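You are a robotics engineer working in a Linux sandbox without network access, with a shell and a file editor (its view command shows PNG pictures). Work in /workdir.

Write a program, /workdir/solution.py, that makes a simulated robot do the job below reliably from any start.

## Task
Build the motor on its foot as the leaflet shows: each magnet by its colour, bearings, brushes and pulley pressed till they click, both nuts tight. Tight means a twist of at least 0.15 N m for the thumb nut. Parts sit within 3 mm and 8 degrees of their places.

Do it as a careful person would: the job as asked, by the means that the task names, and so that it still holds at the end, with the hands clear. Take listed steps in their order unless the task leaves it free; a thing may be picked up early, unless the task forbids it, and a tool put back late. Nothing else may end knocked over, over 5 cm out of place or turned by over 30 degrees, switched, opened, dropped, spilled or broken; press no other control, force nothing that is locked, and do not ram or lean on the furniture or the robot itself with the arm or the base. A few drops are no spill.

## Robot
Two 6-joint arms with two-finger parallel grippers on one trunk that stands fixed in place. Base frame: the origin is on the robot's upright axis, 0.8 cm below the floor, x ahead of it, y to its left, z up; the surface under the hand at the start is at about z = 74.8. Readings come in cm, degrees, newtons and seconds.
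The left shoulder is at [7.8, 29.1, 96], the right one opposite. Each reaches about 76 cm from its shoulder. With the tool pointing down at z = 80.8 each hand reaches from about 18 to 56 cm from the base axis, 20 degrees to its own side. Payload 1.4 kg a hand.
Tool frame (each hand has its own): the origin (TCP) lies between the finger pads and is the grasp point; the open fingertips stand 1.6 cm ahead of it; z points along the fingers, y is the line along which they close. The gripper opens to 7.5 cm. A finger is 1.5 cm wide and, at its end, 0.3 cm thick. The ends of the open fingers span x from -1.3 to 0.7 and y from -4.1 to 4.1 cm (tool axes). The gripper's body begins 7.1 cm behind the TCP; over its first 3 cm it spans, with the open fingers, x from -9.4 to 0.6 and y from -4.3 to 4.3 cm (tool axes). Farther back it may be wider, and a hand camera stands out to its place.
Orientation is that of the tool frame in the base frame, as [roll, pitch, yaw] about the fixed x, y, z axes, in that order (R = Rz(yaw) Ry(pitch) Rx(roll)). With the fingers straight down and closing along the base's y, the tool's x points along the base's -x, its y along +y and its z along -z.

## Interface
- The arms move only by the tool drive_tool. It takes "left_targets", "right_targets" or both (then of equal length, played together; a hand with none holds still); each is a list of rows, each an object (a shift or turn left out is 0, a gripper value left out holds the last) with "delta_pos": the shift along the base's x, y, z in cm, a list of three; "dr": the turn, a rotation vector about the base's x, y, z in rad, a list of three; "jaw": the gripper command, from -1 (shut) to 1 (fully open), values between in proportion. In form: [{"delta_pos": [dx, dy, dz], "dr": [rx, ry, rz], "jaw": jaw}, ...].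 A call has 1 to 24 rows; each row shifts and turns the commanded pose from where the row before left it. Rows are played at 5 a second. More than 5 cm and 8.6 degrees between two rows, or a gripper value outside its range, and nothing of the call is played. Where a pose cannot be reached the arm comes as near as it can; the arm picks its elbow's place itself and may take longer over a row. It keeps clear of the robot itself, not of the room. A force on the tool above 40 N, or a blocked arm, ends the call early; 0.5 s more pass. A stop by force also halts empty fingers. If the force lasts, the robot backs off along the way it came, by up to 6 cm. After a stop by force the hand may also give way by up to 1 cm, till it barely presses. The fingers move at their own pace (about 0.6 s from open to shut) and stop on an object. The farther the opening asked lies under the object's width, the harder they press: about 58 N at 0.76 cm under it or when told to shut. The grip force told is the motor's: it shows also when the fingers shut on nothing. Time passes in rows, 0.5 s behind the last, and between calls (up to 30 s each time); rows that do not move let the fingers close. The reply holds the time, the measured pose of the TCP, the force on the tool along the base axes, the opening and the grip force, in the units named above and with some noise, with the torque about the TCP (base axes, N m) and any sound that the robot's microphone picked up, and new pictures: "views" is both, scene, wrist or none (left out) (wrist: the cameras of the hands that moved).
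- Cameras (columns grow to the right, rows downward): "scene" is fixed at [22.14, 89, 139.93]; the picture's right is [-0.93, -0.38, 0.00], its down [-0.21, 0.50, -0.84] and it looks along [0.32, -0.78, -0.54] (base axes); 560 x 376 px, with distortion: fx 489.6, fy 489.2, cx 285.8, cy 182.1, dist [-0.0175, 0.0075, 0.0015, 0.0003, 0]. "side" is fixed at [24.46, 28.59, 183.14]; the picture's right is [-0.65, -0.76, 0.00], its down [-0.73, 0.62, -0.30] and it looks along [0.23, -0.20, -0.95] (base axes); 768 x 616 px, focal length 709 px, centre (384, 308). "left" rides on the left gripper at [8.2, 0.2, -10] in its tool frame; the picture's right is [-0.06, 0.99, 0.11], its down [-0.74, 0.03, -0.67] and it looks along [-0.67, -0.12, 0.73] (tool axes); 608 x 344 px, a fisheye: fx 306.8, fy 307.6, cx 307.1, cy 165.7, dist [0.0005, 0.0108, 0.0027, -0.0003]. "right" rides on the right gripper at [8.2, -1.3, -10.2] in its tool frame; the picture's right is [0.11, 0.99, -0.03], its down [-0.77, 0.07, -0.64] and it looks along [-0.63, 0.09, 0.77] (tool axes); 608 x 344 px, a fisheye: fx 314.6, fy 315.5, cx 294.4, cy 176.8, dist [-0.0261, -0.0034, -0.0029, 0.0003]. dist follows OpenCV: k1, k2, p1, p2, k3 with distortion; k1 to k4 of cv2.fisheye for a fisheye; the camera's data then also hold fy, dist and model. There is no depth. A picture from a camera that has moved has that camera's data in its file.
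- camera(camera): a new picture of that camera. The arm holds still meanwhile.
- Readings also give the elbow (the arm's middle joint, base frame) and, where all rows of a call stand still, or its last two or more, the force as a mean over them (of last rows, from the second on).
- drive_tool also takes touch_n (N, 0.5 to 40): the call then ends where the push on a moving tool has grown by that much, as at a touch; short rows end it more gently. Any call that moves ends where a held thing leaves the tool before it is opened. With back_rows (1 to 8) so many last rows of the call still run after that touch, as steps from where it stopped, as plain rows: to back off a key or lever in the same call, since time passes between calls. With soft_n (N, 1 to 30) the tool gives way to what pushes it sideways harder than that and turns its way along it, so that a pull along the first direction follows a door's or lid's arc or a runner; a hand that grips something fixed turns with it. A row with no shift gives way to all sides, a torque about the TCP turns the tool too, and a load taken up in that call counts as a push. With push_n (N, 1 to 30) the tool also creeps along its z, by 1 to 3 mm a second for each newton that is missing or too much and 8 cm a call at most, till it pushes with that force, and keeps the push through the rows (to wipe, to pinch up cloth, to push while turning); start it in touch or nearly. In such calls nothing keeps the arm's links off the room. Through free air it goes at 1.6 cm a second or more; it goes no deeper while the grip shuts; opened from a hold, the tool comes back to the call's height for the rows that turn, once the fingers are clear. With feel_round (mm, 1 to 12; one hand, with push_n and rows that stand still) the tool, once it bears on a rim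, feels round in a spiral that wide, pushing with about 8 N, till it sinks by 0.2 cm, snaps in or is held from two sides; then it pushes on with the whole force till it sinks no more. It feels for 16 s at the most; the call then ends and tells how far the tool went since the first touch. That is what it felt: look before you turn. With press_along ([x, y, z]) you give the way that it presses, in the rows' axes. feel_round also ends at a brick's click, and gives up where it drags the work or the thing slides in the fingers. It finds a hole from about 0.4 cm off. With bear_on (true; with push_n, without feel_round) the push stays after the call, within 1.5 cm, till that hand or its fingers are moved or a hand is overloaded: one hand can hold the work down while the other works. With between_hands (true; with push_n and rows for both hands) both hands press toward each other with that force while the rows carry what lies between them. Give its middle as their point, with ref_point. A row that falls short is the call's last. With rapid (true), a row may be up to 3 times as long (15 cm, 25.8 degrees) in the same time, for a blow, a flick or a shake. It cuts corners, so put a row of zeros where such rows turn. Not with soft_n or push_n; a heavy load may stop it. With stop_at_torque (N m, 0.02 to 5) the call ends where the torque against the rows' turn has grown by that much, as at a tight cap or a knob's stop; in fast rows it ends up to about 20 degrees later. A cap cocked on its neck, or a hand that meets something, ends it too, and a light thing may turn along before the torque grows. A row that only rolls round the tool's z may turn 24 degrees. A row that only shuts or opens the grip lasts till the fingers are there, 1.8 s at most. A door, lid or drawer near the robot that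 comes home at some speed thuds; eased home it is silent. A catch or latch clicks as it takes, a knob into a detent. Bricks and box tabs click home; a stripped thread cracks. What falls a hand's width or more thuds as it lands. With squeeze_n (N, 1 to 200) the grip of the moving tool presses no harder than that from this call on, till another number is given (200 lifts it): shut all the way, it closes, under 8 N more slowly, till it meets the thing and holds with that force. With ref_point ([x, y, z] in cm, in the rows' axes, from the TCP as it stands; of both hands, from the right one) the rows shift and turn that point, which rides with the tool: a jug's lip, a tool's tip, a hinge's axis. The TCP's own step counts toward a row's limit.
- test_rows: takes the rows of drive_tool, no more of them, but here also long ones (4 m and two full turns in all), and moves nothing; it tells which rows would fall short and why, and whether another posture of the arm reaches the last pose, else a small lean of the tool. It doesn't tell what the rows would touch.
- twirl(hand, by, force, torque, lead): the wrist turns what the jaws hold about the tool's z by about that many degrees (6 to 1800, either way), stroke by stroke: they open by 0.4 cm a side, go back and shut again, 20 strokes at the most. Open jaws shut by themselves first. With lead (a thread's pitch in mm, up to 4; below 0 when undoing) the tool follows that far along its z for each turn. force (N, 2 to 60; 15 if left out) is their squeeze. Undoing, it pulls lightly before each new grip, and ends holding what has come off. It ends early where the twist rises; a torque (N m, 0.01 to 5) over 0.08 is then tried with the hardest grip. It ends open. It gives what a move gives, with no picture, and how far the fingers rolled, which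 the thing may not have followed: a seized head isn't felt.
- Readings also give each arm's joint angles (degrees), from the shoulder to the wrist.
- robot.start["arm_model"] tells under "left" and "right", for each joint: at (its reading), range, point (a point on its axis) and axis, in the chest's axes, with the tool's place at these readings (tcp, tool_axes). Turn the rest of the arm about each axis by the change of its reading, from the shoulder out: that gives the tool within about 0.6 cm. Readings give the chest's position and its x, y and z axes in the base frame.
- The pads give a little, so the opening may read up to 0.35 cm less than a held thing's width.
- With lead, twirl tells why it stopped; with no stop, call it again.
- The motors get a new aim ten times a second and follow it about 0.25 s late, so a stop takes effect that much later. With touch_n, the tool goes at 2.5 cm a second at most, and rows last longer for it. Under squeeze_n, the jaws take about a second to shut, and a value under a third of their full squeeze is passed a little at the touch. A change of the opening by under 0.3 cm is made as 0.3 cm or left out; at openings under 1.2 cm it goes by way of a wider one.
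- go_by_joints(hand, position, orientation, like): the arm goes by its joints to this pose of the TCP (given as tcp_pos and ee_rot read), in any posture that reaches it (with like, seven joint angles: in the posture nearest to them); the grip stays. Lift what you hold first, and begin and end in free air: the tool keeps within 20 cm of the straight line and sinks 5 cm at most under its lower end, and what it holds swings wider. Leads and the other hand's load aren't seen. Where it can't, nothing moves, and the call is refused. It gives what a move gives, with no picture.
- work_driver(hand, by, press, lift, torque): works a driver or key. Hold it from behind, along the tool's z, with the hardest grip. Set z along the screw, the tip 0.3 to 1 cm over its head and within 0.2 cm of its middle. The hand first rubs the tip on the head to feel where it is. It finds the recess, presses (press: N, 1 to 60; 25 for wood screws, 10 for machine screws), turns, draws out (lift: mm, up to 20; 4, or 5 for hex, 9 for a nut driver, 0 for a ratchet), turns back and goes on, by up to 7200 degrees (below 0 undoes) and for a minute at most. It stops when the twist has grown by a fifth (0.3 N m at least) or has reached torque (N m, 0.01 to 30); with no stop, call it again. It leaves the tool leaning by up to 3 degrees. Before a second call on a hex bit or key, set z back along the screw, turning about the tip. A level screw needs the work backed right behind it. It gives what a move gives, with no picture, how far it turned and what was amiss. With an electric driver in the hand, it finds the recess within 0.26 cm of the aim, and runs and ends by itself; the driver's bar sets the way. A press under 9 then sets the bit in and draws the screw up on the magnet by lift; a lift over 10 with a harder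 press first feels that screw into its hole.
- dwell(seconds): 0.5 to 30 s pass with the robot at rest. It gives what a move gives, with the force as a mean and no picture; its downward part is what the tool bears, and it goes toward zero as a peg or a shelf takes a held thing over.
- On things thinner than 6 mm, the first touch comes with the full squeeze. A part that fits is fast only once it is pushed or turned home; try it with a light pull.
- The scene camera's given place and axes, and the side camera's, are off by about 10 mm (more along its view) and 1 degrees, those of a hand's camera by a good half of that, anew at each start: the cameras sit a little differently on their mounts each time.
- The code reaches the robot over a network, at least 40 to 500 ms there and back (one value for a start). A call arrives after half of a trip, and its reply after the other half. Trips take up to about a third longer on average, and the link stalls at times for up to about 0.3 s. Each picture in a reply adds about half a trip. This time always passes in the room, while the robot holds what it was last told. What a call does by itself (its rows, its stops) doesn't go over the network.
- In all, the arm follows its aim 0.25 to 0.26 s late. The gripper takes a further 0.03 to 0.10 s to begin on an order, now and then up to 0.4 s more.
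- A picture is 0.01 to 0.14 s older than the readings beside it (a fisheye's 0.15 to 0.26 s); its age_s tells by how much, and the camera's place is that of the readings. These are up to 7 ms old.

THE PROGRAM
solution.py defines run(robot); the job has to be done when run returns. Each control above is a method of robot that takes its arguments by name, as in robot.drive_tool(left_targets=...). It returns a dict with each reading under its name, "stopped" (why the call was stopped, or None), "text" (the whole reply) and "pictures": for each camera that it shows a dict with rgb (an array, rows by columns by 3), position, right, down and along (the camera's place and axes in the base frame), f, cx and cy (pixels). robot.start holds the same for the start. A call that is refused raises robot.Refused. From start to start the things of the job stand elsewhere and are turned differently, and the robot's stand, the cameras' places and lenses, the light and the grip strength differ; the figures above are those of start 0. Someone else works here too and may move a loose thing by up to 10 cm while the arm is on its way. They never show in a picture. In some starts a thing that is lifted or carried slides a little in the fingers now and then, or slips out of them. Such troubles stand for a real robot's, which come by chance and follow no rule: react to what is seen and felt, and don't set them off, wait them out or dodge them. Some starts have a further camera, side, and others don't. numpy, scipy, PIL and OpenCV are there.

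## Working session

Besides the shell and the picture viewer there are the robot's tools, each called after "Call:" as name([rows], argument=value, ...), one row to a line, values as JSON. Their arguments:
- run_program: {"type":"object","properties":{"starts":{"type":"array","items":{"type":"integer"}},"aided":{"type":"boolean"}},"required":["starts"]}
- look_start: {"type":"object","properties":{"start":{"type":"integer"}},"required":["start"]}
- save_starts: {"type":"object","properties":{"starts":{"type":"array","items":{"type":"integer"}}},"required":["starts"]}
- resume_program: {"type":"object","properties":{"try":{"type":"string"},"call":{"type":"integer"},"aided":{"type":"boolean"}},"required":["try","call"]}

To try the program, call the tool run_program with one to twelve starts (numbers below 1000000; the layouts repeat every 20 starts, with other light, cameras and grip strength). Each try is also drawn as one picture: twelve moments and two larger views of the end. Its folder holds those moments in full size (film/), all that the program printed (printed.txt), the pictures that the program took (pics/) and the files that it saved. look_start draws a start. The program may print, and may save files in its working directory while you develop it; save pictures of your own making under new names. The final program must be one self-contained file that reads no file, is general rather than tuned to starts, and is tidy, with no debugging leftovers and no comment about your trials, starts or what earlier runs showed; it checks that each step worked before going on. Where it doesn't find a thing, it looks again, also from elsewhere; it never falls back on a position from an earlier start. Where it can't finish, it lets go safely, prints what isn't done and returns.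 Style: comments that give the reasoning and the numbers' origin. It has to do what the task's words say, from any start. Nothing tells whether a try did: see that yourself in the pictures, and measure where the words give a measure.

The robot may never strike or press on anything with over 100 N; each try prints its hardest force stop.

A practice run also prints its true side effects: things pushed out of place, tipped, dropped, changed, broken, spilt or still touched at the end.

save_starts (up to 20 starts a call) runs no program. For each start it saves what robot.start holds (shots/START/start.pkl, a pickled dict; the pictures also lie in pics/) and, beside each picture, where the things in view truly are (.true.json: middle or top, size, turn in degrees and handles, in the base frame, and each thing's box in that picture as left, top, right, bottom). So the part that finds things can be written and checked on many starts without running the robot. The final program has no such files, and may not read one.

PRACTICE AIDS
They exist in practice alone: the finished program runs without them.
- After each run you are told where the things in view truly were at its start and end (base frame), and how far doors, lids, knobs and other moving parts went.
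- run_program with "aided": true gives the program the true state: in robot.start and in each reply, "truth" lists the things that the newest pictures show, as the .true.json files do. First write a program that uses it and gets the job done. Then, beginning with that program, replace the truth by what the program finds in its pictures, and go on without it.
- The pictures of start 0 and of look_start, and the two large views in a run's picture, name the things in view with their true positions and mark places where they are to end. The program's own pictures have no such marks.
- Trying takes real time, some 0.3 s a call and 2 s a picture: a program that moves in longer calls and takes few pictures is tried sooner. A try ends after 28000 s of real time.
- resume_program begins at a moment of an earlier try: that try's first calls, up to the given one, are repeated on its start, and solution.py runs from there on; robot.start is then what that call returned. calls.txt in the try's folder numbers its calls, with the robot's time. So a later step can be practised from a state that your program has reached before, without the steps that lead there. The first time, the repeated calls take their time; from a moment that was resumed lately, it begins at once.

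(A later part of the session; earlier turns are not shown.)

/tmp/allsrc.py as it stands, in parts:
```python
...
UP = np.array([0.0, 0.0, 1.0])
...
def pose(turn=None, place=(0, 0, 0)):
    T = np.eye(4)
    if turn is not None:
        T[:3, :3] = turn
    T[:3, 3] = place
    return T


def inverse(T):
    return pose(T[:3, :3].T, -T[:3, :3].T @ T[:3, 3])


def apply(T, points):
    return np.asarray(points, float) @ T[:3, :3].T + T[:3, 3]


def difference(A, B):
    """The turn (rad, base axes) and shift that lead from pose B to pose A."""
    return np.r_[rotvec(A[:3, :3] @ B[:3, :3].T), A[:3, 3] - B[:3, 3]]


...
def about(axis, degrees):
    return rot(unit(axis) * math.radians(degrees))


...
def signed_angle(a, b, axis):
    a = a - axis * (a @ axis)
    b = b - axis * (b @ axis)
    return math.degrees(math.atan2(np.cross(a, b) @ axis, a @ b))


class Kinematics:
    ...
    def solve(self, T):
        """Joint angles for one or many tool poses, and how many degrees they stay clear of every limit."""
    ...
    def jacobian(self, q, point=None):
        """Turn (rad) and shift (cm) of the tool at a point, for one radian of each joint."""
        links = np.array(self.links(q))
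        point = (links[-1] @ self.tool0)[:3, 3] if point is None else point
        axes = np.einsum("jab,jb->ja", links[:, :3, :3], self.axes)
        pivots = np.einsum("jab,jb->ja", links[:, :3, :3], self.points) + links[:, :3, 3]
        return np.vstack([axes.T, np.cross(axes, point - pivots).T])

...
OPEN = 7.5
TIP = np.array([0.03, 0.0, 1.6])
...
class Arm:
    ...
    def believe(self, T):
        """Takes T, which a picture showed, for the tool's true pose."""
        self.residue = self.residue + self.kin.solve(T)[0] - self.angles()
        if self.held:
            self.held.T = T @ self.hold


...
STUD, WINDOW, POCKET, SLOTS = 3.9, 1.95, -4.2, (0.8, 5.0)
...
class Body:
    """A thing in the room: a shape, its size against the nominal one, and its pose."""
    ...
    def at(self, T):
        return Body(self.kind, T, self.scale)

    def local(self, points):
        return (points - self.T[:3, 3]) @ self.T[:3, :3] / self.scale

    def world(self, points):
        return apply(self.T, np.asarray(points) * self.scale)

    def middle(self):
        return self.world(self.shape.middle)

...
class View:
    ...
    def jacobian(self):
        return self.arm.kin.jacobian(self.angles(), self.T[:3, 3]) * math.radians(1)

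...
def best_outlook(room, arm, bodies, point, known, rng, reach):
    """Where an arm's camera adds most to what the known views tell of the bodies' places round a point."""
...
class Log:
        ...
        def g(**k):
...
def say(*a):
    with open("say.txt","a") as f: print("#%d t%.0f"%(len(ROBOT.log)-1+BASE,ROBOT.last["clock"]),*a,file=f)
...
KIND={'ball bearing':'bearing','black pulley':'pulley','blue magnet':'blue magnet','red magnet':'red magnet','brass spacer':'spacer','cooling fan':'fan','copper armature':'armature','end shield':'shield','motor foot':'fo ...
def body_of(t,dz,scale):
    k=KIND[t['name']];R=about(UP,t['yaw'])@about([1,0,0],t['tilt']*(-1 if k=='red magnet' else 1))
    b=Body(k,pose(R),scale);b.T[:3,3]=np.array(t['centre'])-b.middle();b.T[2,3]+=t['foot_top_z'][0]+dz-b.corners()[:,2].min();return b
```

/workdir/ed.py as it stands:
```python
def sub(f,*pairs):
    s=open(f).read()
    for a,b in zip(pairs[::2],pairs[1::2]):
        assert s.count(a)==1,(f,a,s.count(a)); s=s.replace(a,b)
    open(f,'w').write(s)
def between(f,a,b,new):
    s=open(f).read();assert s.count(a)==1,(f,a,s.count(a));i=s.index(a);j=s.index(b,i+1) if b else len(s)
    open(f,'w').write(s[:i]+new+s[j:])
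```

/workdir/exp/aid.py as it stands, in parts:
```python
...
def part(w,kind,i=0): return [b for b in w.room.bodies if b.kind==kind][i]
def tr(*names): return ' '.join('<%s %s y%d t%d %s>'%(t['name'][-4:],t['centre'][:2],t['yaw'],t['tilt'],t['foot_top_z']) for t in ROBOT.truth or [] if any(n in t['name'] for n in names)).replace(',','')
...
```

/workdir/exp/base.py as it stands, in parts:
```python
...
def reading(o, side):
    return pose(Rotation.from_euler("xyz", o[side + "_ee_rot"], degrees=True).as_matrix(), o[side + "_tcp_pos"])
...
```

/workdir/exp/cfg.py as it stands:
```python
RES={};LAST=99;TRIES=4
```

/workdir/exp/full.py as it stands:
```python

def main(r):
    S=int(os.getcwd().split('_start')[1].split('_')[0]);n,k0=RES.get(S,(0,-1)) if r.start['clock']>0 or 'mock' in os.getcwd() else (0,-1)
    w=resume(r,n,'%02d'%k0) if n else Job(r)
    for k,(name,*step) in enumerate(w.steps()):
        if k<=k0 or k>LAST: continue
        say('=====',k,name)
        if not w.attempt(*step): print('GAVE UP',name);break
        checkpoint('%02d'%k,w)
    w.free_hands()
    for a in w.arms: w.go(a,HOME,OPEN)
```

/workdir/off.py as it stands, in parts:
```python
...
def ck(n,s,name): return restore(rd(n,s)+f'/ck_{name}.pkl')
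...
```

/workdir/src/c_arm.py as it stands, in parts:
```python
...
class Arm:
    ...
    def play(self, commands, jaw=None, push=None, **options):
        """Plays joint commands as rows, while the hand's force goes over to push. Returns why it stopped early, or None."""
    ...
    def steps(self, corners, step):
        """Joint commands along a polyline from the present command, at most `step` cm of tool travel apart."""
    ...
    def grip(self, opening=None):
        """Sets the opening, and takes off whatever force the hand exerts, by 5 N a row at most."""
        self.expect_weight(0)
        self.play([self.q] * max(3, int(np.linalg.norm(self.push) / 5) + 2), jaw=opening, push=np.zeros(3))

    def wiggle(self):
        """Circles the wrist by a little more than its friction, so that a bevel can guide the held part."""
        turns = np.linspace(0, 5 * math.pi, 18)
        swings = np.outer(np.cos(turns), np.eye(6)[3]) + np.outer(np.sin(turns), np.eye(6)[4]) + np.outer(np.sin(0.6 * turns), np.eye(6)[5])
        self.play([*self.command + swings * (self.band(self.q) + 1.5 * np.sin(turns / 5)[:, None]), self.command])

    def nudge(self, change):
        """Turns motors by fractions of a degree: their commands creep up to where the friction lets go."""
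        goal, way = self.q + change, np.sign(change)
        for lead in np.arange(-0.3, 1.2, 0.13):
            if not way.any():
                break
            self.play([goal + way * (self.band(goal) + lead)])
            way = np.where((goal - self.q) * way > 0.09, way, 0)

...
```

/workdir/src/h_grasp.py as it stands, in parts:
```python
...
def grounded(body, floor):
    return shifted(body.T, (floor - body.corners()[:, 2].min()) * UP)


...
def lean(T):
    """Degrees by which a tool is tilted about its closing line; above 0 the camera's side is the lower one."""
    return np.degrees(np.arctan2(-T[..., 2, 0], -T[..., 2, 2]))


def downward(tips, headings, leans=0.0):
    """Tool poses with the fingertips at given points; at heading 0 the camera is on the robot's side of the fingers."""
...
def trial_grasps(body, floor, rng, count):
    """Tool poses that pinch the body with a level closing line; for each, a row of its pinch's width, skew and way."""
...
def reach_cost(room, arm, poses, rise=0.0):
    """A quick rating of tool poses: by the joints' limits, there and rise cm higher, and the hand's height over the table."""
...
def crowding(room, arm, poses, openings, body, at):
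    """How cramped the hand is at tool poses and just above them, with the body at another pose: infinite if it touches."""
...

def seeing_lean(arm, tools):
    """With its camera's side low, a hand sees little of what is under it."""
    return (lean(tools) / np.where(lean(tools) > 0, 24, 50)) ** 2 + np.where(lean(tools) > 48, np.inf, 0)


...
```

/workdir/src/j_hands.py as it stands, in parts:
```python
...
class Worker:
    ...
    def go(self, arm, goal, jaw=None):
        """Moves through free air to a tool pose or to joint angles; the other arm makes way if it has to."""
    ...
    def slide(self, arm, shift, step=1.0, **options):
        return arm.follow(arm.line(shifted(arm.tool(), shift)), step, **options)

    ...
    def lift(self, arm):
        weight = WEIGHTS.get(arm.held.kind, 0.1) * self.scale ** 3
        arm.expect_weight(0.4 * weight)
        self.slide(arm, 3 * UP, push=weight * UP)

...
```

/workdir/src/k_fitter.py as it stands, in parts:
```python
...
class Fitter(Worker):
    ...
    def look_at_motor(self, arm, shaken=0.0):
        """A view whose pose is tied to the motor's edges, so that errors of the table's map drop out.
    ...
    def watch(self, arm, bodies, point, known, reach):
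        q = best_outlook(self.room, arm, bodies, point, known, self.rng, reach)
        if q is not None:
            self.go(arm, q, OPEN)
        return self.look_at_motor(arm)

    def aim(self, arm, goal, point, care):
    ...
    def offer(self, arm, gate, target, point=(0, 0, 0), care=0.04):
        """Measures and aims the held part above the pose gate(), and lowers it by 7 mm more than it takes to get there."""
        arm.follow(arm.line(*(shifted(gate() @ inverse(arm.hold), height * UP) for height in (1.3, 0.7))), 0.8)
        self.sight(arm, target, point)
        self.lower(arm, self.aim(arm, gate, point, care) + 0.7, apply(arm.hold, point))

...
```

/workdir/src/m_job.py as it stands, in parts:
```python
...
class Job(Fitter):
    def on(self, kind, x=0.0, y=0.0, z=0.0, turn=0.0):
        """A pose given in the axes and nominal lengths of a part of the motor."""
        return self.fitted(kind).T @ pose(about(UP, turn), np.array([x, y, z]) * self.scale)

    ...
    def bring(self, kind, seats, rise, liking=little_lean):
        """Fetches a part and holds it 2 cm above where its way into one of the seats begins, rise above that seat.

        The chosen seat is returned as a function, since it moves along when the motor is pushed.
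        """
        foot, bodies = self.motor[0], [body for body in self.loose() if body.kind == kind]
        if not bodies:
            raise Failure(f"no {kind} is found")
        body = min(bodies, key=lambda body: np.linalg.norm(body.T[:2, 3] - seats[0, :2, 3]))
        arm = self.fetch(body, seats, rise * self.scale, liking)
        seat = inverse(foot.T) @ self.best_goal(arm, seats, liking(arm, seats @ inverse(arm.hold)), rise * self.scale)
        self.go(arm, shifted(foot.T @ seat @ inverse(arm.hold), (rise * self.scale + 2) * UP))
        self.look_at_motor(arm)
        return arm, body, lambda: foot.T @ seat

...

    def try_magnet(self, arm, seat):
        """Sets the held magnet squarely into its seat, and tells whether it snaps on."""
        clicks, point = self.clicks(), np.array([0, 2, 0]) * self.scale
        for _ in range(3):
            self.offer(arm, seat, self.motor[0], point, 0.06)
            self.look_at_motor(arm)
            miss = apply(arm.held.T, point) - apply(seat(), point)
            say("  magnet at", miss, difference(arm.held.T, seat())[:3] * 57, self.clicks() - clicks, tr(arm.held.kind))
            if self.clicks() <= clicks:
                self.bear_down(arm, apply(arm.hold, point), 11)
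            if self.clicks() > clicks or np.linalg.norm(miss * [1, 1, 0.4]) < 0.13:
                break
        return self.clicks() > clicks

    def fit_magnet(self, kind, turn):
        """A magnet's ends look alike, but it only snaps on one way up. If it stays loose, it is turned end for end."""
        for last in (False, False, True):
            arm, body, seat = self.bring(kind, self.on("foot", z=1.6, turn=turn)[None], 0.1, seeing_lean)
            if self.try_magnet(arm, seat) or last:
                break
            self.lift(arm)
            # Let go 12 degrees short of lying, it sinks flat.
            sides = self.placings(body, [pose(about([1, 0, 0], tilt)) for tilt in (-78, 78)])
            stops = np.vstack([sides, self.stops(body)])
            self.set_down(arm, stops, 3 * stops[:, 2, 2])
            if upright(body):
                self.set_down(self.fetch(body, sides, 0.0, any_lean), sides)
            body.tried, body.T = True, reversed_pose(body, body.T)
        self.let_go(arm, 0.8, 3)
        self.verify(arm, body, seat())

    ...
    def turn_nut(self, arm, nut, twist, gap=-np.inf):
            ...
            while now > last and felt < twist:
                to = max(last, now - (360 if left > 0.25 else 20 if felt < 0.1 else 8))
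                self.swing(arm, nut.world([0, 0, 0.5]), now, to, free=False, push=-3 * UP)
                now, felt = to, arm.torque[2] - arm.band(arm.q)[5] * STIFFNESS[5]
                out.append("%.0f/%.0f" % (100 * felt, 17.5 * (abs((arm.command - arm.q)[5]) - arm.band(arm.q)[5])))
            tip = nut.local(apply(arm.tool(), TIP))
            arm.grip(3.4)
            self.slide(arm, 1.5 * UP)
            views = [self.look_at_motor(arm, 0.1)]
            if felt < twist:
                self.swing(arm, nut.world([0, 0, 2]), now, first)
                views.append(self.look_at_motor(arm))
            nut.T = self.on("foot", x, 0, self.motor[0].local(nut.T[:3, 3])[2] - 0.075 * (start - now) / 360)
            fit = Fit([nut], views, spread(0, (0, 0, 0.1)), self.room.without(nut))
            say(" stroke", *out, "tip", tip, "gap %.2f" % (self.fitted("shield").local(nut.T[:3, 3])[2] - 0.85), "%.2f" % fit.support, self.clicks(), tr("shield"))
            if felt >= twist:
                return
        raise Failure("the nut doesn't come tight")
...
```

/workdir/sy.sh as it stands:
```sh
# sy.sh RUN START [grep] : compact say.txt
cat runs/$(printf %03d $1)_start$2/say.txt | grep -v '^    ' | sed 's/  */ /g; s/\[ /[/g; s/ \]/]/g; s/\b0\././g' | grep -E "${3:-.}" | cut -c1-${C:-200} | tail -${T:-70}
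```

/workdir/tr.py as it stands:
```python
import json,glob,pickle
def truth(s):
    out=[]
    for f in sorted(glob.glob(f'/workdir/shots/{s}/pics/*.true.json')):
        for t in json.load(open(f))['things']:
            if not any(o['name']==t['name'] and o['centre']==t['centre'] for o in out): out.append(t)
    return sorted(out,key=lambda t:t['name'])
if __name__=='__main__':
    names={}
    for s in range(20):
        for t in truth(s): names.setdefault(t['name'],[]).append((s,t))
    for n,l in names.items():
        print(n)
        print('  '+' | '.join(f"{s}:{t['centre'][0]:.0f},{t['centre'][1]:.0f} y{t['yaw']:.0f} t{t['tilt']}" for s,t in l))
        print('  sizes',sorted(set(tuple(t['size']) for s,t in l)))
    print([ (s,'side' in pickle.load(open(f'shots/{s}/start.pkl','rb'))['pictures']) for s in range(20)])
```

```bash
cd /workdir && export OMP_NUM_THREADS=1 && cat > t_.py <<'E'
from off import *
for s in (7,0):
  w=ck(23,s,'09');b=part(w,'brush');print(s,w.motor[0].T[:2,3],w.motor[0].T[:2,0],[x.T[2,:3] for x in w.room.bodies if x.kind=='brush'])
  bins=np.arange(-50,70,10)
  for y in (WINDOW,-WINDOW):
    seat=w.on('shield',y=y,z=-.82)
    P,R=trial_grasps(b.at(seat),0,w.rng,1000);L=lean(P)
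    for a in w.arms:
        c=reach_cost(w.room,a,P,1.7);i=np.flatnonzero(np.isfinite(c)&(R[:,1]==0));c[i]+=crowding(w.room,a,P[i],R[i,0]+.6,b,seat)
        print('  ',y,a.side,*[np.histogram(L[np.isfinite(c)&(R[:,1]==0)&m],bins)[0] for m in (R[:,0]>1,R[:,0]<1)])
for R0 in (about([1,0,0],90),about([0,1,0],90)):
    o=[]
    for k in range(0,360,30):
        b.T=grounded(b.at(pose(about(UP,k)@R0,[45,-20,0])),w.table.z);P,R=trial_grasps(b,w.table.z,w.rng,1000);ok=np.isfinite(reach_cost(w.room,w.arms[1],P))&(R[:,1]==0);o+=list(lean(P[ok]))
    print(min(o),max(o))
E
python3 t_.py; grep -h "pick brush" runs/023_start[027]/say.txt | cut -d' ' -f5-9 | tr '\n' '|'
```

```text
7 [34.55  5.44] [1.   0.09] [array([0., 1., 0.]), array([0., 0., 1.])]
   1.95 left [ 0  0  0 18 52 45 49 55 36 44 36] [0 0 0 0 0 0 0 0 0 0 0]
   1.95 right [ 0  0  0  0  0 29 39 50 40 29 29] [0 0 0 0 0 0 0 0 0 0 0]
   -1.95 left [ 0  0  0  0 45 40 41 52 51 37 53] [0 0 0 0 0 0 0 0 0 0 0]
   -1.95 right [ 0  0  0  0  6 49 42 48 39 43 48] [0 0 0 0 0 0 0 0 0 0 0]
0 [35.13  0.  ] [-1.   -0.05] [array([0., 1., 0.]), array([0., 1., 0.])]
   1.95 left [ 0  0  0  0 11 42 56 37 52 38 44] [0 0 0 0 0 0 0 0 0 0 0]
   1.95 right [ 0  0  0  0 41 46 48 43 40 41 38] [0 0 0 0 0 0 0 0 0 0 0]
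   -1.95 left [ 0  0  0  0 28 46 43 39 50 43 32] [0 0 0 0 0 0 0 0 0 0 0]
   -1.95 right [ 0  0  0  0 13 46 52 53 45 34 35] [0 0 0 0 0 0 0 0 0 0 0]
-28.572097634654778 46.67560333937413
-28.59686850907567 46.671903618462395
right lean 34 open 3.0|left lean -26 open 3.0|right lean 44 open 5.0|right lean -23 open 3.0|right lean 33 open 3.0|right lean 42 open 3.0|left lean 43 open 3.0|right lean -23 open 3.0|
```

```bash
cd /workdir && export OMP_NUM_THREADS=1 && python3 - <<'E'
from ed import *
between('src/h_grasp.py','def seeing_lean','def little_lean','''def needed_lean(arm, tools):
    """Leaning far, a hand sees little of what is under it; but a part that was taken lying can't be held otherwise."""
    return np.minimum((lean(tools) / 24) ** 2, 3)


''')
E
sed -i 's/seeing_lean/needed_lean/' src/m_job.py; echo 'RES={2:(23,3),7:(23,9)};LAST={2:4,7:11}.get(int(os.getcwd().split("_start")[1].split("_")[0]) if "_start" in os.getcwd() else 0,99);TRIES=3' > exp/cfg.py; sh mk.sh exp/aid.py exp/full.py exp/cfg.py; grep CHECKPOINT runs/023_start7/say.txt | cut -d' ' -f1,4 | tr '\n' ' '; grep CHECKPOINT runs/023_start1/say.txt | cut -d' ' -f1,4 | tr '\n' ' ';  grep CHECKPOINT runs/023_start0/say.txt | cut -d' ' -f1,4 | tr '\n' ' '
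```

```text
#43 00 #124 01 #191 02 #280 03 #357 04 #424 05 #484 06 #618 07 #679 08 #883 09 #43 00 #138 01 #195 02 #269 03 #345 04 #458 05 #507 06 #43 00 #222 01 #291 02 #444 03 #588 04 #735 05 #828 06 #879 07 #931 08 #1040 09 #1283 10 #1355 11 #1692 12 #2080 13 #2224 14 #2283 15 #2509 16 
```

Call:
resume_program(try="023_start2", call=252, aided=true)

```text
start 2: the program ran to its end; ended at 927 s after 242 calls; force stops 0; side effects: mo foot is still touched; picture: runs/025_start2/film.png
truly, at the start (base frame, cm): motor foot middle [53.7, -6.0, 79.5], turned -179.0 degrees; copper armature middle [40.4, -13.0, 80.2], turned 43.0 degrees; brass spacer middle [61.8, 38.8, 75.1], turned -130.0 degrees; steel motor can middle [50.1, 29.9, 77.8], turned -7.0 degrees; end shield middle [37.4, 12.6, 75.4], turned -119.0 degrees; cooling fan middle [57.0, -36.5, 75.7], turned 17.0 degrees; ball bearing middle [44.5, -20.9, 75.1], turned -28.0 degrees; red magnet middle [54.4, 5.4, 76.9], turned -69.0 degrees; blue magnet middle [45.7, 18.8, 75.5], turned -139.0 degrees; ball bearing middle [30.7, -30.2, 75.1], turned 3.0 degrees; yellow carbon brush middle [61.1, -23.5, 77.0], turned 129.0 degrees; yellow carbon brush middle [63.8, -26.7, 77.0], turned -44.0 degrees; thumb nut middle [42.1, -4.2, 75.4], turned -98.0 degrees; thumb nut middle [62.6, -39.7, 75.4], turned 180.0 degrees; black pulley middle [43.8, 34.2, 75.4], turned 142.0 degrees; scrap tray middle [50.7, 63.9, 76.0], turned -83.0 degrees
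truly, at the end (base frame, cm): motor foot middle [41.7, 9.8, 81.3], turned -47.0 degrees; copper armature middle [40.4, -13.0, 80.2], turned 43.0 degrees; brass spacer middle [61.8, 38.8, 75.1], turned -130.0 degrees; steel motor can middle [50.1, 29.9, 77.8], turned -7.0 degrees; end shield middle [37.4, 26.0, 75.4], turned 119.0 degrees; cooling fan middle [57.0, -36.5, 75.7], turned 17.0 degrees; ball bearing middle [41.0, 10.6, 78.8], turned 110.0 degrees; red magnet middle [40.2, 8.9, 80.4], turned -47.0 degrees; blue magnet middle [42.7, 11.3, 80.4], turned -46.0 degrees; ball bearing middle [30.7, -30.2, 75.1], turned 3.0 degrees; yellow carbon brush middle [61.1, -23.5, 77.0], turned 129.0 degrees; yellow carbon brush middle [63.8, -26.7, 77.0], turned -44.0 degrees; thumb nut middle [39.3, -26.0, 75.4], turned 111.0 degrees; thumb nut middle [62.6, -39.7, 75.4], turned 180.0 degrees; black pulley middle [43.8, 34.2, 75.4], turned 142.0 degrees; parts block middle [60.6, -22.8, 75.9], turned -51.0 degrees
Trouble: the blue magnet isn't where it was.
Trouble: the motor isn't found.
Trouble: the motor isn't found.
GAVE UP the blue magnet
CRASH Refused('row 1 steps farther than a row can; nothing moved')
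```

```bash
cd /workdir && T=48 C=150 sh sy.sh 25 2 'pick|magnet at|press|TEXT|rests|FAIL|moved |aimed|vague|down' | grep -v width | sed 's/ t[0-9]* / /'
```

```text
#258 pick blue magnet left lean 15 open 6.1 [-.01 -.03 .05 .02] sup .58
#276 down [.68 .73 .18 -.28 .2 -.05]
#279 rests [. .04 -.01 .02] sup .58 <gnet [29.4 -7.9] y-168 t90 [74.7 76.3]>
#283 pick blue magnet right lean -25 open 5.3 [-. .01 -.06 .] sup .52
#295 down [-.02 .99 .34 -.51 .15 -.05]
#298 rests [-.05 .03 -.21 .] sup .56 <gnet [29.2 -8.1] y0 t180 [74.7 79.2]>
#304 pick blue magnet left lean 1 open 6.1 [.05 .07 -.06 .] sup .45
#326 vague .047
#331 aimed 1.1 [-.02 .04 .] h .64 [-.45 .15 .14]
#333 magnet at [.03 .02 .15] [.13 .66 .13] 0 <gnet [35.2 2.7] y-1 t180 [76.3 80.8]>
#336 press 11 [.3 -1.6 8.4] [. -. -.01]
#345 down [.25 .89 -.07 -.22 .05 .07]
#348 rests [.01 .02 -.05 .] sup .43 <gnet [39.5 16.0] y148 t180 [74.7 79.2]>
#351 pick blue magnet left lean -37 open 6.1 [-.02 -.01 .05 .] sup .60
#375 down [.23 .99 -.03 -.34 .07 .01]
#378 rests [.01 .37 -.03 .07] sup .65 <gnet [47.6 18.0] y90 t90 [74.7 76.3]>
#380 pick blue magnet left lean 6 open 6.2 [-. -.23 .02 .01] sup .54
#395 down [.13 .65 .18 -.31 .06 .13]
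#398 rests [. .03 -.04 .01] sup .53 <gnet [39.5 15.9] y-179 t90 [74.7 76.3]>
#401 pick blue magnet left lean 49 open 6.1 [-. . -.15 .06] sup .60
#421 down [-.59 1.65 .11 -.58 -.11 -.3]
#424 rests [.01 -.02 -.05 -.02] sup .53 <gnet [39.1 15.8] y-30 t0 [74.7 79.2]>
#427 pick blue magnet left lean -1 open 6.1 [-.01 -.01 .04 -.] sup .44
#443 vague .047
#451 aimed 1.4 [.01 -.01 .] h .58 [-.19 -.16 .6]
#453 magnet at [.06 -.06 .15] [.28 .25 .65] 0 <gnet [35.2 2.6] y180 t2 [76.3 80.8]>
#456 press 11 [1.9 -1.8 10.1] [-.01 .01 -.01]
#458 TEXT ['heard: snap'] ['heard']
#464 down [2.46 .84 -.34 -.34 .63 2.14]
#467 rests [.14 -1.38 .26 .01] sup .29 <gnet [39.6 16.8] y-60 t4 [76.7 81.4]>
#472 pick blue magnet right lean 56 open 6.1 [-.02 .25 .25 .06] sup .13
#472 FAILURE the blue magnet isn't where it was ['fit_magnet', 'fetch', 'pinch'] <foot [38.1 15.9] y-62 t4 [74.7 85.2]> <ture [40.4 -13.0] y43 t0
#483 FAILURE the motor isn't found ['find_motor'] <foot [37.4 15.7] y-62 t10 [74.6 85.6]> <ture [40.4 -13.0] y43 t0 [74.7 85.7]> <acer [61.8 38.8
#493 FAILURE the motor isn't found ['find_motor'] <foot [41.6 9.8] y-47 t22 [74.5 88.1]> <ture [40.4 -13.0] y43 t0 [74.7 85.7]> <acer [61.8 38.8]
```

```bash
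cd /workdir && export OMP_NUM_THREADS=1 && python3 - <<'E'
from ed import *
between('src/c_arm.py','    def wiggle','    def nudge','''    def wiggle(self, reach=0.15):
        """Rubs the held part over a square that reaches so many cm each way.

        The last joint, the stiffest at the fingers, shakes it along their closing line while the wrist draws it across.
        """
        J, band = self.kin.jacobian(self.q)[3:] * math.radians(1), self.band(self.q)
        across = np.r_[0, 0, 0, np.linalg.lstsq(J[:, 3:5], np.cross(UP, self.reading[:3, 1]) * reach, rcond=None)[0], 0]
        drift = np.outer(np.interp(range(1, 24), [0, 6, 17, 23], [0, 1, -1, 0]), across)
        shake = np.outer(np.resize([1, 0, -1, 0], 23), np.eye(6)[5] * (band[5] + reach / np.linalg.norm(J[:, 5])))
        self.play([*self.command + shake + drift + np.sign(np.gradient(drift, axis=0)) * band, self.command])

''')
between('src/m_job.py','    def try_magnet','    def fit_magnet','''    def try_magnet(self, arm, seat):
        """Rubs the held magnet over its seat, and tells whether it snaps on; it does so within about half a millimetre."""
        clicks, point = self.clicks(), np.array([0, 2, 0]) * self.scale
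        for _ in range(2):
            self.offer(arm, seat, self.motor[0], point, 0.05)
            if self.clicks() <= clicks:
                self.look_at_motor(arm)
                say("  magnet at", apply(arm.held.T, point) - apply(seat(), point), difference(arm.held.T, seat())[:3] * 57, tr(arm.held.kind))
                arm.wiggle()
            if self.clicks() <= clicks:
                self.look_at_motor(arm, 0.1)
                say("  magnet at", apply(arm.held.T, point) - apply(seat(), point), difference(arm.held.T, seat())[:3] * 57)
                # Should it snap on as it leaves, this pull is too weak to lift the foot.
                self.slide(arm, 0.7 * UP, 0.3, free=False)
            if self.clicks() > clicks:
                return True
        return False

''')
sub('src/m_job.py','''            if self.try_magnet(arm, seat) or last:
                break
            self.lift(arm)
''','''            if self.try_magnet(arm, seat):
                break
            if last:
                self.offer(arm, seat, self.motor[0])
                break
''')
sub('src/k_fitter.py','''            self.look_at_motor(arm)
            sunk = gate''','''            self.look_at_motor(arm, 0.1)
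            sunk = gate''','''            self.look_at_motor(arm)
            height = arm.held.T''','''            self.look_at_motor(arm, 0.1)
            height = arm.held.T''')
E
tail -22 runs/025_start2/say.txt | grep -v "^    " | cut -c1-160 | tail -9;  sh mk.sh exp/aid.py exp/full.py exp/cfg.py
```

```text
  File "solution.py", line 2768, in main
  File "solution.py", line 2650, in free_hands
  File "solution.py", line 369, in grip
  File "solution.py", line 289, in play
  File "solution.py", line 2696, in g
Refused: row 1 steps farther than a row can; nothing moved
```

Call:
resume_program(try="023_start2", call=252, aided=true)

```text
start 2: the program ran to its end; ended at 850 s after 216 calls; force stops 0; side effects: none; picture: runs/026_start2/film.png
truly, at the start (base frame, cm): motor foot middle [53.7, -6.0, 79.5], turned -179.0 degrees; copper armature middle [40.4, -13.0, 80.2], turned 43.0 degrees; brass spacer middle [61.8, 38.8, 75.1], turned -130.0 degrees; steel motor can middle [50.1, 29.9, 77.8], turned -7.0 degrees; end shield middle [37.4, 12.6, 75.4], turned -119.0 degrees; cooling fan middle [57.0, -36.5, 75.7], turned 17.0 degrees; ball bearing middle [44.5, -20.9, 75.1], turned -28.0 degrees; red magnet middle [54.4, 5.4, 76.9], turned -69.0 degrees; blue magnet middle [45.7, 18.8, 75.5], turned -139.0 degrees; ball bearing middle [30.7, -30.2, 75.1], turned 3.0 degrees; yellow carbon brush middle [61.1, -23.5, 77.0], turned 129.0 degrees; yellow carbon brush middle [63.8, -26.7, 77.0], turned -44.0 degrees; thumb nut middle [42.1, -4.2, 75.4], turned -98.0 degrees; thumb nut middle [62.6, -39.7, 75.4], turned 180.0 degrees; black pulley middle [43.8, 34.2, 75.4], turned 142.0 degrees; scrap tray middle [50.7, 63.9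, 76.0], turned -83.0 degrees
truly, at the end (base frame, cm): motor foot middle [35.2, 4.6, 79.5], turned 178.0 degrees; copper armature middle [40.4, -13.0, 80.2], turned 43.0 degrees; brass spacer middle [61.8, 38.8, 75.1], turned -130.0 degrees; steel motor can middle [50.1, 29.9, 77.8], turned -7.0 degrees; end shield middle [37.4, 26.1, 75.4], turned 120.0 degrees; cooling fan middle [57.0, -36.5, 75.7], turned 17.0 degrees; ball bearing middle [35.2, 4.6, 76.9], turned -23.0 degrees; red magnet middle [35.2, 6.3, 78.6], turned 179.0 degrees; blue magnet middle [35.1, 2.8, 78.6], turned 180.0 degrees; ball bearing middle [30.7, -30.2, 75.1], turned 3.0 degrees; yellow carbon brush middle [61.1, -23.5, 77.0], turned 129.0 degrees; yellow carbon brush middle [63.8, -26.7, 77.0], turned -44.0 degrees; thumb nut middle [39.3, -26.0, 75.4], turned 111.0 degrees; thumb nut middle [62.6, -39.7, 75.4], turned 180.0 degrees; black pulley middle [43.8, 34.2, 75.4], turned 142.0 degrees; scrap tray middle [50.7, 63.9, 76.0], turned -83.0 degrees
```

```bash
cd /workdir && T=48 C=130 sh sy.sh 26 2 'magnet at|TEXT|FAIL|motor moved|aimed|CHECK ' | sed 's/ t[0-9]* / /'; python3 - <<'E'
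from ed import *
sub('src/c_arm.py','''        self.play([self.q] * max(3, int(np.linalg.norm(self.push) / 5) + 2), jaw''','''        self.play(self.steps([self.q], 2.0) + [self.q] * (int(np.linalg.norm(self.push) / 5) + 2), jaw''')
E
sh mk.sh exp/aid.py exp/full.py exp/cfg.py
```

```text
#344 aimed 1.8 [-.02 .01 .] h .49 [.27 -.32 1.02]
#346 magnet at [-.05 .04 -.04] [.86 .24 1.06] <gnet [35.1 2.8] y-1 t180 [76.3 80.8]>
#348 magnet at [-.03 .06 -.04] [1.08 .36 .6]
#363 aimed 1.4 [-.02 -.02 .] h .57 [-.09 -.01 .49]
#365 magnet at [-. -.03 .06] [.45 .49 .53] <gnet [35.2 2.7] y0 t177 [76.3 80.9]>
#367 motor moved [-.05 .11 .06] sup .51 .50 944 48
#367 magnet at [. . .06] [.66 .62 .07]
#445 motor moved [.05 -.1 -.05] sup .45 .45 953 60
#457 aimed 1.4 [-.01 .04 .] h .51 [-.63 .19 .63]
#458 TEXT ['heard: snap'] ['heard']
#462 CHECK blue magnet [2.43 -.4 1.64 .02 -.03 -.01] sup .50 200 <gnet [35.1 2.8] y180 t0 [76.4 80.8]>
```

Call:
resume_program(try="023_start7", call=883, aided=true)

```text
start 7: the program ran to its end; ended at 1452 s after 195 calls; force stops 0; side effects: none; picture: runs/027_start7/film.png
truly, at the start (base frame, cm): motor foot middle [55.1, 3.9, 79.8], turned -88.0 degrees; copper armature middle [41.6, -9.2, 80.5], turned -23.0 degrees; brass spacer middle [62.2, -31.8, 75.2], turned 116.0 degrees; steel motor can middle [65.8, 26.6, 78.0], turned 66.0 degrees; end shield middle [50.9, 36.0, 75.4], turned -89.0 degrees; cooling fan middle [42.5, 18.1, 75.8], turned 3.0 degrees; ball bearing middle [30.3, -7.2, 75.2], turned 132.0 degrees; red magnet middle [37.4, 8.5, 75.6], turned 113.0 degrees; blue magnet middle [43.6, -28.3, 75.6], turned -110.0 degrees; ball bearing middle [37.2, -22.1, 75.2], turned -65.0 degrees;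 yellow carbon brush middle [56.8, -7.3, 75.2], turned -147.0 degrees; yellow carbon brush middle [58.0, -24.4, 77.1], turned 85.0 degrees; thumb nut middle [55.3, 18.6, 75.4], turned -46.0 degrees; thumb nut middle [46.8, -10.8, 75.4], turned -88.0 degrees; black pulley middle [42.8, 30.7, 75.5], turned 118.0 degrees; parts block middle [58.5, -19.2, 76.0], turned -95.0 degrees
truly, at the end (base frame, cm): motor foot middle [34.3, 5.2, 79.8], turned 5.0 degrees; copper armature middle [34.3, 5.2, 82.4], turned -6.0 degrees; brass spacer middle [34.3, 5.3, 82.4], turned -159.0 degrees; steel motor can middle [34.3, 5.3, 79.7], turned -62.0 degrees; end shield middle [34.3, 5.3, 83.7], turned -175.0 degrees; cooling fan middle [42.5, 18.1, 75.8], turned 3.0 degrees; ball bearing middle [34.3, 5.2, 77.0], turned 40.0 degrees; red magnet middle [34.5, 3.5, 78.8], turned -173.0 degrees; blue magnet middle [34.1, 7.1, 78.8], turned -179.0 degrees; ball bearing middle [34.3, 5.3, 84.3], turned -67.0 degrees; yellow carbon brush middle [34.1, 7.3, 83.6], turned -174.0 degrees; yellow carbon brush middle [34.4, 3.2, 83.6], turned -175.0 degrees; thumb nut middle [55.3, 18.6, 75.4], turned -46.0 degrees; thumb nut middle [46.8, -10.8, 75.4], turned -88.0 degrees; black pulley middle [42.8, 30.7, 75.5], turned 118.0 degrees; parts block middle [58.4, -19.1, 76.0], turned -95.0 degrees
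```

```bash
cd /workdir; T=48 C=130 sh sy.sh 27 7 'TEXT|FAIL|motor moved|aimed|CHECK |vague|enter|sunk|press|pick' | sed 's/ t[0-9]* / /'; grep -h -A7 "scoop" runs/022_start12/say.txt runs/020_start12/say.txt | sed 's/  */ /g' | cut -c1-150 | head -20; cat src/l_drag.py | sed -n 3,32p
```

```text
#889 pick brush left lean 42 open 3.0 [-. -.01 .04 .01] sup .55
#931 pick brush right lean -16 open 3.0 [. .05 -.1 .] sup .61
#980 vague .041
#991 aimed 1.4 [.05 -. .] h .56 [.22 .29 .48]
#993 enter (0, 0) at [-.09 -.11 -.71]
#995 sunk to [.03 .05 .08]
#999 TEXT ['heard: snap'] ['heard']
#999 press 14 [-.2 1.1 12.2] [-.26 -.19 -.38]
#1006 pick brush right lean 18 open 3.0 [.02 -.12 -.06 -.01] sup .49
#1021 motor moved [-.22 .06 -.35] sup .27 .47 760 37
#1023 motor moved [.32 -.01 .42] sup .22 .51 770 85
#1024 vague .042
#1056 aimed 1.8 [-.01 .03 .] h .39 [-2.47 -.19 -.1]
#1058 enter (0, 0) at [.05 .09 .38]
#1060 enter (0, 0) at [.06 -.1 -.58]
#1062 sunk to [.01 .18 -.05]
#1068 TEXT ['heard: snap'] ['heard']
#1068 press 20 [-3.2 -3.5 16.4] [-.22 -.16 -.36]
#870 t1485 ===== scoop
#880 t1503 scoop right -16 44 skew -0.03469785950320859 [ 0.01 -0.02 -0.02] 0.0 [-4.74 0.01 1.05]
#884 t1509 at 2.08 [-4.04 0.21 1.45] [-7.6 -3.3 5.1]
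#887 t1513 at 1.78 [-4.02 0.31 1.33] [-13.7 -6.8 6.6]
#890 t1516 at 1.49 [-4.03 0.49 1.31] [-9.1 -4.9 5.5]
#894 t1518 width 0.0 1.09 skew 2 moved [0. 0. 0. 0.] sup 0.00
#896 t1524 FAIL the fingers missed the brush Traceback (most recent call last):
 File "solution.py", line 2075, in main
 try: steps(w,'scoop brush2')
 ~~~~~^^^^^^^^^^^^^^^^^^
 File "solution.py", line 2071, in steps
 say('=====',n);globals()['s_'+n](w);checkpoint(n,w)
 ~~~~~~~~~~~~~~~~~^^^
 File "solution.py", line 2063, in s_scoop
 b=loose(w,'brush');g=w.scoop(b,part(w,'block'));w.set_down(g,w.best_goal(g,np.array(w.stops(b))))
 ~~~~~~~^^^^^^^^^^^^^^^^^^^
 File "solution.py", line 1627, in scoop
 return self.take_up(Grasp(arm, body, None, 1.18 * body.scale, opening, np.sign(arm.tool()[:3, 1] @ body.T[:3, 0]) * np.eye(3)[0]))
 ~~~~~~~~~~~~^^^^^^^^^^^^^^^^^^^^^^^^^^^^^^^^^^^^^^^^^^^^^^^^^^^^^^^^^^^^^^^^^^^^^^^^^^^^^^^^^^^^^^^^^^^^^^^^^^^^^^^^^^^^^^^
 File "solution.py", line 1639, in take_up
# ---------------------------------------------------------------- bringing the foot within reach

# Balls that cover the foot's plate, and the room above it that the hands need to set the magnets.
PLATE = np.array([[x, y, 1, 3.8] for x in (-4, 0, 4) for y in (-2, 2)], float)
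ELBOW_ROOM = string_of_balls([0, -7, 15], [0, 7, 15], 7.5)
# How unwelcome it is to move a thing out of the way: the armature stands on the end of its shaft, the block isn't ours to move.
BOTHER = {"armature": 6.0, "block": 100.0}


def awkwardness(arms, T, limit=np.inf):
    """How poor a place is for building. With the tool down an arm reaches 42 cm easily and turns a nut at 44.5 cm.

    The magnets are set best when the studs' line points ahead; limit caps what counts of that.
    """
    reach = cdist([arm.kin.base[:2] for arm in arms], apply(T, np.outer([0, STUD, -STUD], [1, 0, 0]))[:, :2])
    askew = math.degrees(math.asin(min(abs(T[1, 0]), 1)))
    return (max(reach[:, 0].max() - 42, 0) / 4) ** 2 + 2 * max(reach.min(0).max() - 44.5, 0) ** 2 + min((askew / 25) ** 2, limit)


def in_the_way(bodies, balls):
    """The bodies that balls run into as they move; the first axis of balls is their way."""
    found = []
    for body in bodies:
        gaps = (body.distance(balls[..., :3], 9) - balls[..., 3]).min(1) - (1.5 if body.kind == "armature" else 0)
        if gaps.min() < min(0, gaps[0] - 0.2):
            found.append(body)
    return found


class Drag:
```

```bash
cd /workdir && export OMP_NUM_THREADS=1 && python3 - <<'E'
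from ed import *
sub('src/k_fitter.py','''        q = best_outlook(self.room, arm, bodies, point, known, self.rng, reach)
        if q is not None:
            self.go(arm, q, OPEN)
        return self.look_at_motor(arm)
''','''        """A view that adds to the known ones. Should it put the motor elsewhere, these go along."""
        q, before = best_outlook(self.room, arm, bodies, point, known, self.rng, reach), self.motor[0].T
        if q is not None:
            self.go(arm, q, OPEN)
        new = self.look_at_motor(arm)
        for view in known:
            view.T = self.motor[0].T @ inverse(before) @ view.T
            if view.arm is not arm:
                view.arm.believe(view.T @ inverse(view.arm.mount))
        return new
''')
E
cat > t_.py <<'E'
from off import *
w=ck(23,1,'00')
for s in range(20):
    T=_truth(s);bl=[t for t in T if t['name']=='parts block']
    if not bl: print(s,'no block');continue
    sc=[t for t in T if t['name']=='motor foot'][0]['size'][0]/12.4;dz=w.table.z-bl[0]['foot_top_z'][0];B=body_of(bl[0],dz,sc)
    br=[body_of(t,dz,sc) for t in T if 'brush' in t['name']];P=B.world([POCKET,0,1]);br=[b for b in br if np.linalg.norm(b.middle()-P)<1.5]
    h,l=(a.ravel() for a in np.meshgrid(np.arange(-180,180,5),np.arange(0,49,3)));o=''
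    for a in w.arms:
        ok=np.isfinite(reach_cost(w.room,a,downward(P,h,l)))
        if ok.any(): o+=' %s lean>=%d head %d..%d'%(a.side[0],l[ok].min(),h[ok].min(),h[ok].max())
    if br or s>15: print(s,P[:2].round(),'block yaw',bl[0]['yaw'],o,[('cap dir %.0f'%signed_angle(np.eye(3)[0],b.T[:3,2],UP),B.local(b.middle())-[POCKET,0,0]) for b in br])
E
python3 t_.py
```

```text
Traceback (most recent call last):
  File "/workdir/t_.py", line 4, in <module>
    T=_truth(s);bl=[t for t in T if t['name']=='parts block']
      ^^^^^^
NameError: name '_truth' is not defined
```

```bash
cd /workdir && export OMP_NUM_THREADS=1 && sed -i '1a from tr import truth as _truth' t_.py && python3 t_.py
```

```text
1 [ 61. -24.] block yaw -100.0  r lean>=18 head -65..80 [('cap dir 140', array([ 0.07, -0.02,  1.  ]))]
2 no block
3 no block
8 no block
10 no block
11 no block
12 [63. -9.] block yaw -77.0  r lean>=30 head -35..75 [('cap dir -18', array([-0.56, -0.01,  1.05]))]
13 no block
14 [52. -9.] block yaw -96.0  l lean>=33 head -90..10 r lean>=0 head -90..140 [('cap dir 151', array([0.59, 0.19, 1.06]))]
15 [ 59. -12.] block yaw -84.0  r lean>=18 head -55..90 [('cap dir -132', array([-0.44, -0.2 ,  0.99]))]
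16 [ 57. -21.] block yaw -64.0  r lean>=0 head -105..125 []
17 no block
18 [54. 15.] block yaw -76.0  l lean>=0 head -130..100 r lean>=42 head 10..80 []
19 [ 55. -26.] block yaw -92.0  r lean>=0 head -110..120 []
```

```bash
cd /workdir && export OMP_NUM_THREADS=1 && cat > t_.py <<'E'
from off import *
from tr import truth as _truth
w=ck(23,1,'00');a=w.arms[0];print(a.kin.base,w.table.z)
rng=np.random.default_rng(0);n=6000
ang=rng.uniform([-15,30,-180],[15,75,180],(n,3));R=Rotation.from_euler('ZYZ',ang*[1,-1,1],degrees=True).as_matrix()*[-1,1,-1]
for r in np.arange(62,74,1.):
    P=np.r_[a.kin.base[:2]+[r,0],w.table.z+1.3];T=np.tile(np.eye(4),(n,1,1));T[:,:3,:3]=R;T[:,:3,3]=P-R@TIP
    ok=np.isfinite(reach_cost(w.room,a,T));b=Body('nut',pose(None,P-1.3*UP),1);G=trial_grasps(b,w.table.z,rng,3000)[0];g=np.isfinite(reach_cost(w.room,a,G))
    print(r,g.sum(),ok.sum(),ok.any() and (ang[ok,1].min().round(),np.abs(ang[ok,2]).min().round(),np.abs(ang[ok,2]).max().round(),a.kin.solve(T[ok])[0][:,2].max().round()))
for s in range(20):
    print(s,[(t['name'][-6:],round(d,1)) for t in _truth(s) if t['name'] in KIND and t['centre'][1]<60 and (d:=min(np.linalg.norm(np.array(t['centre'][:2])-[7.8,y]) for y in (29.1,-29.1)))>61.5],end=' ')
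E
python3 t_.py | sed 's/np.float64//g'
```

```text
[ 6.02 30.   91.9 ] 73.30756493327317
62.0 53 2281 ((30.0), (0.0), (130.0), (93.0))
63.0 26 2132 ((30.0), (0.0), (130.0), (89.0))
64.0 15 1968 ((30.0), (0.0), (130.0), (86.0))
65.0 7 1747 ((32.0), (0.0), (130.0), (82.0))
66.0 0 1497 ((34.0), (0.0), (127.0), (78.0))
67.0 0 1247 ((37.0), (10.0), (127.0), (74.0))
68.0 0 1012 ((41.0), (26.0), (124.0), (70.0))
69.0 0 780 ((44.0), (36.0), (119.0), (65.0))
70.0 0 567 ((48.0), (43.0), (113.0), (60.0))
71.0 0 331 ((51.0), (51.0), (110.0), (54.0))
72.0 0 150 ((56.0), (54.0), (105.0), (47.0))
73.0 0 16 ((66.0), (70.0), (91.0), (39.0))
0 [('ng fan', (63.2)), (' brush', (64.0))] 1 [] 2 [] 3 [(' brush', (68.0))] 4 [] 5 [('mature', (62.4)), ('magnet', (63.8))] 6 [('mature', (63.7))] 7 [] 8 [] 9 [('magnet', (63.4)), (' brush', (63.5))] 10 [(' brush', (61.6)), (' brush', (63.3))] 11 [(' brush', (62.9))] 12 [] 13 [(' brush', (61.7)), (' brush', (63.3))] 14 [] 15 [] 16 [('shield', (63.5))] 17 [('shield', (61.8)), (' brush', (63.4))] 18 [] 19 [('mb nut', (69.8))] 
```

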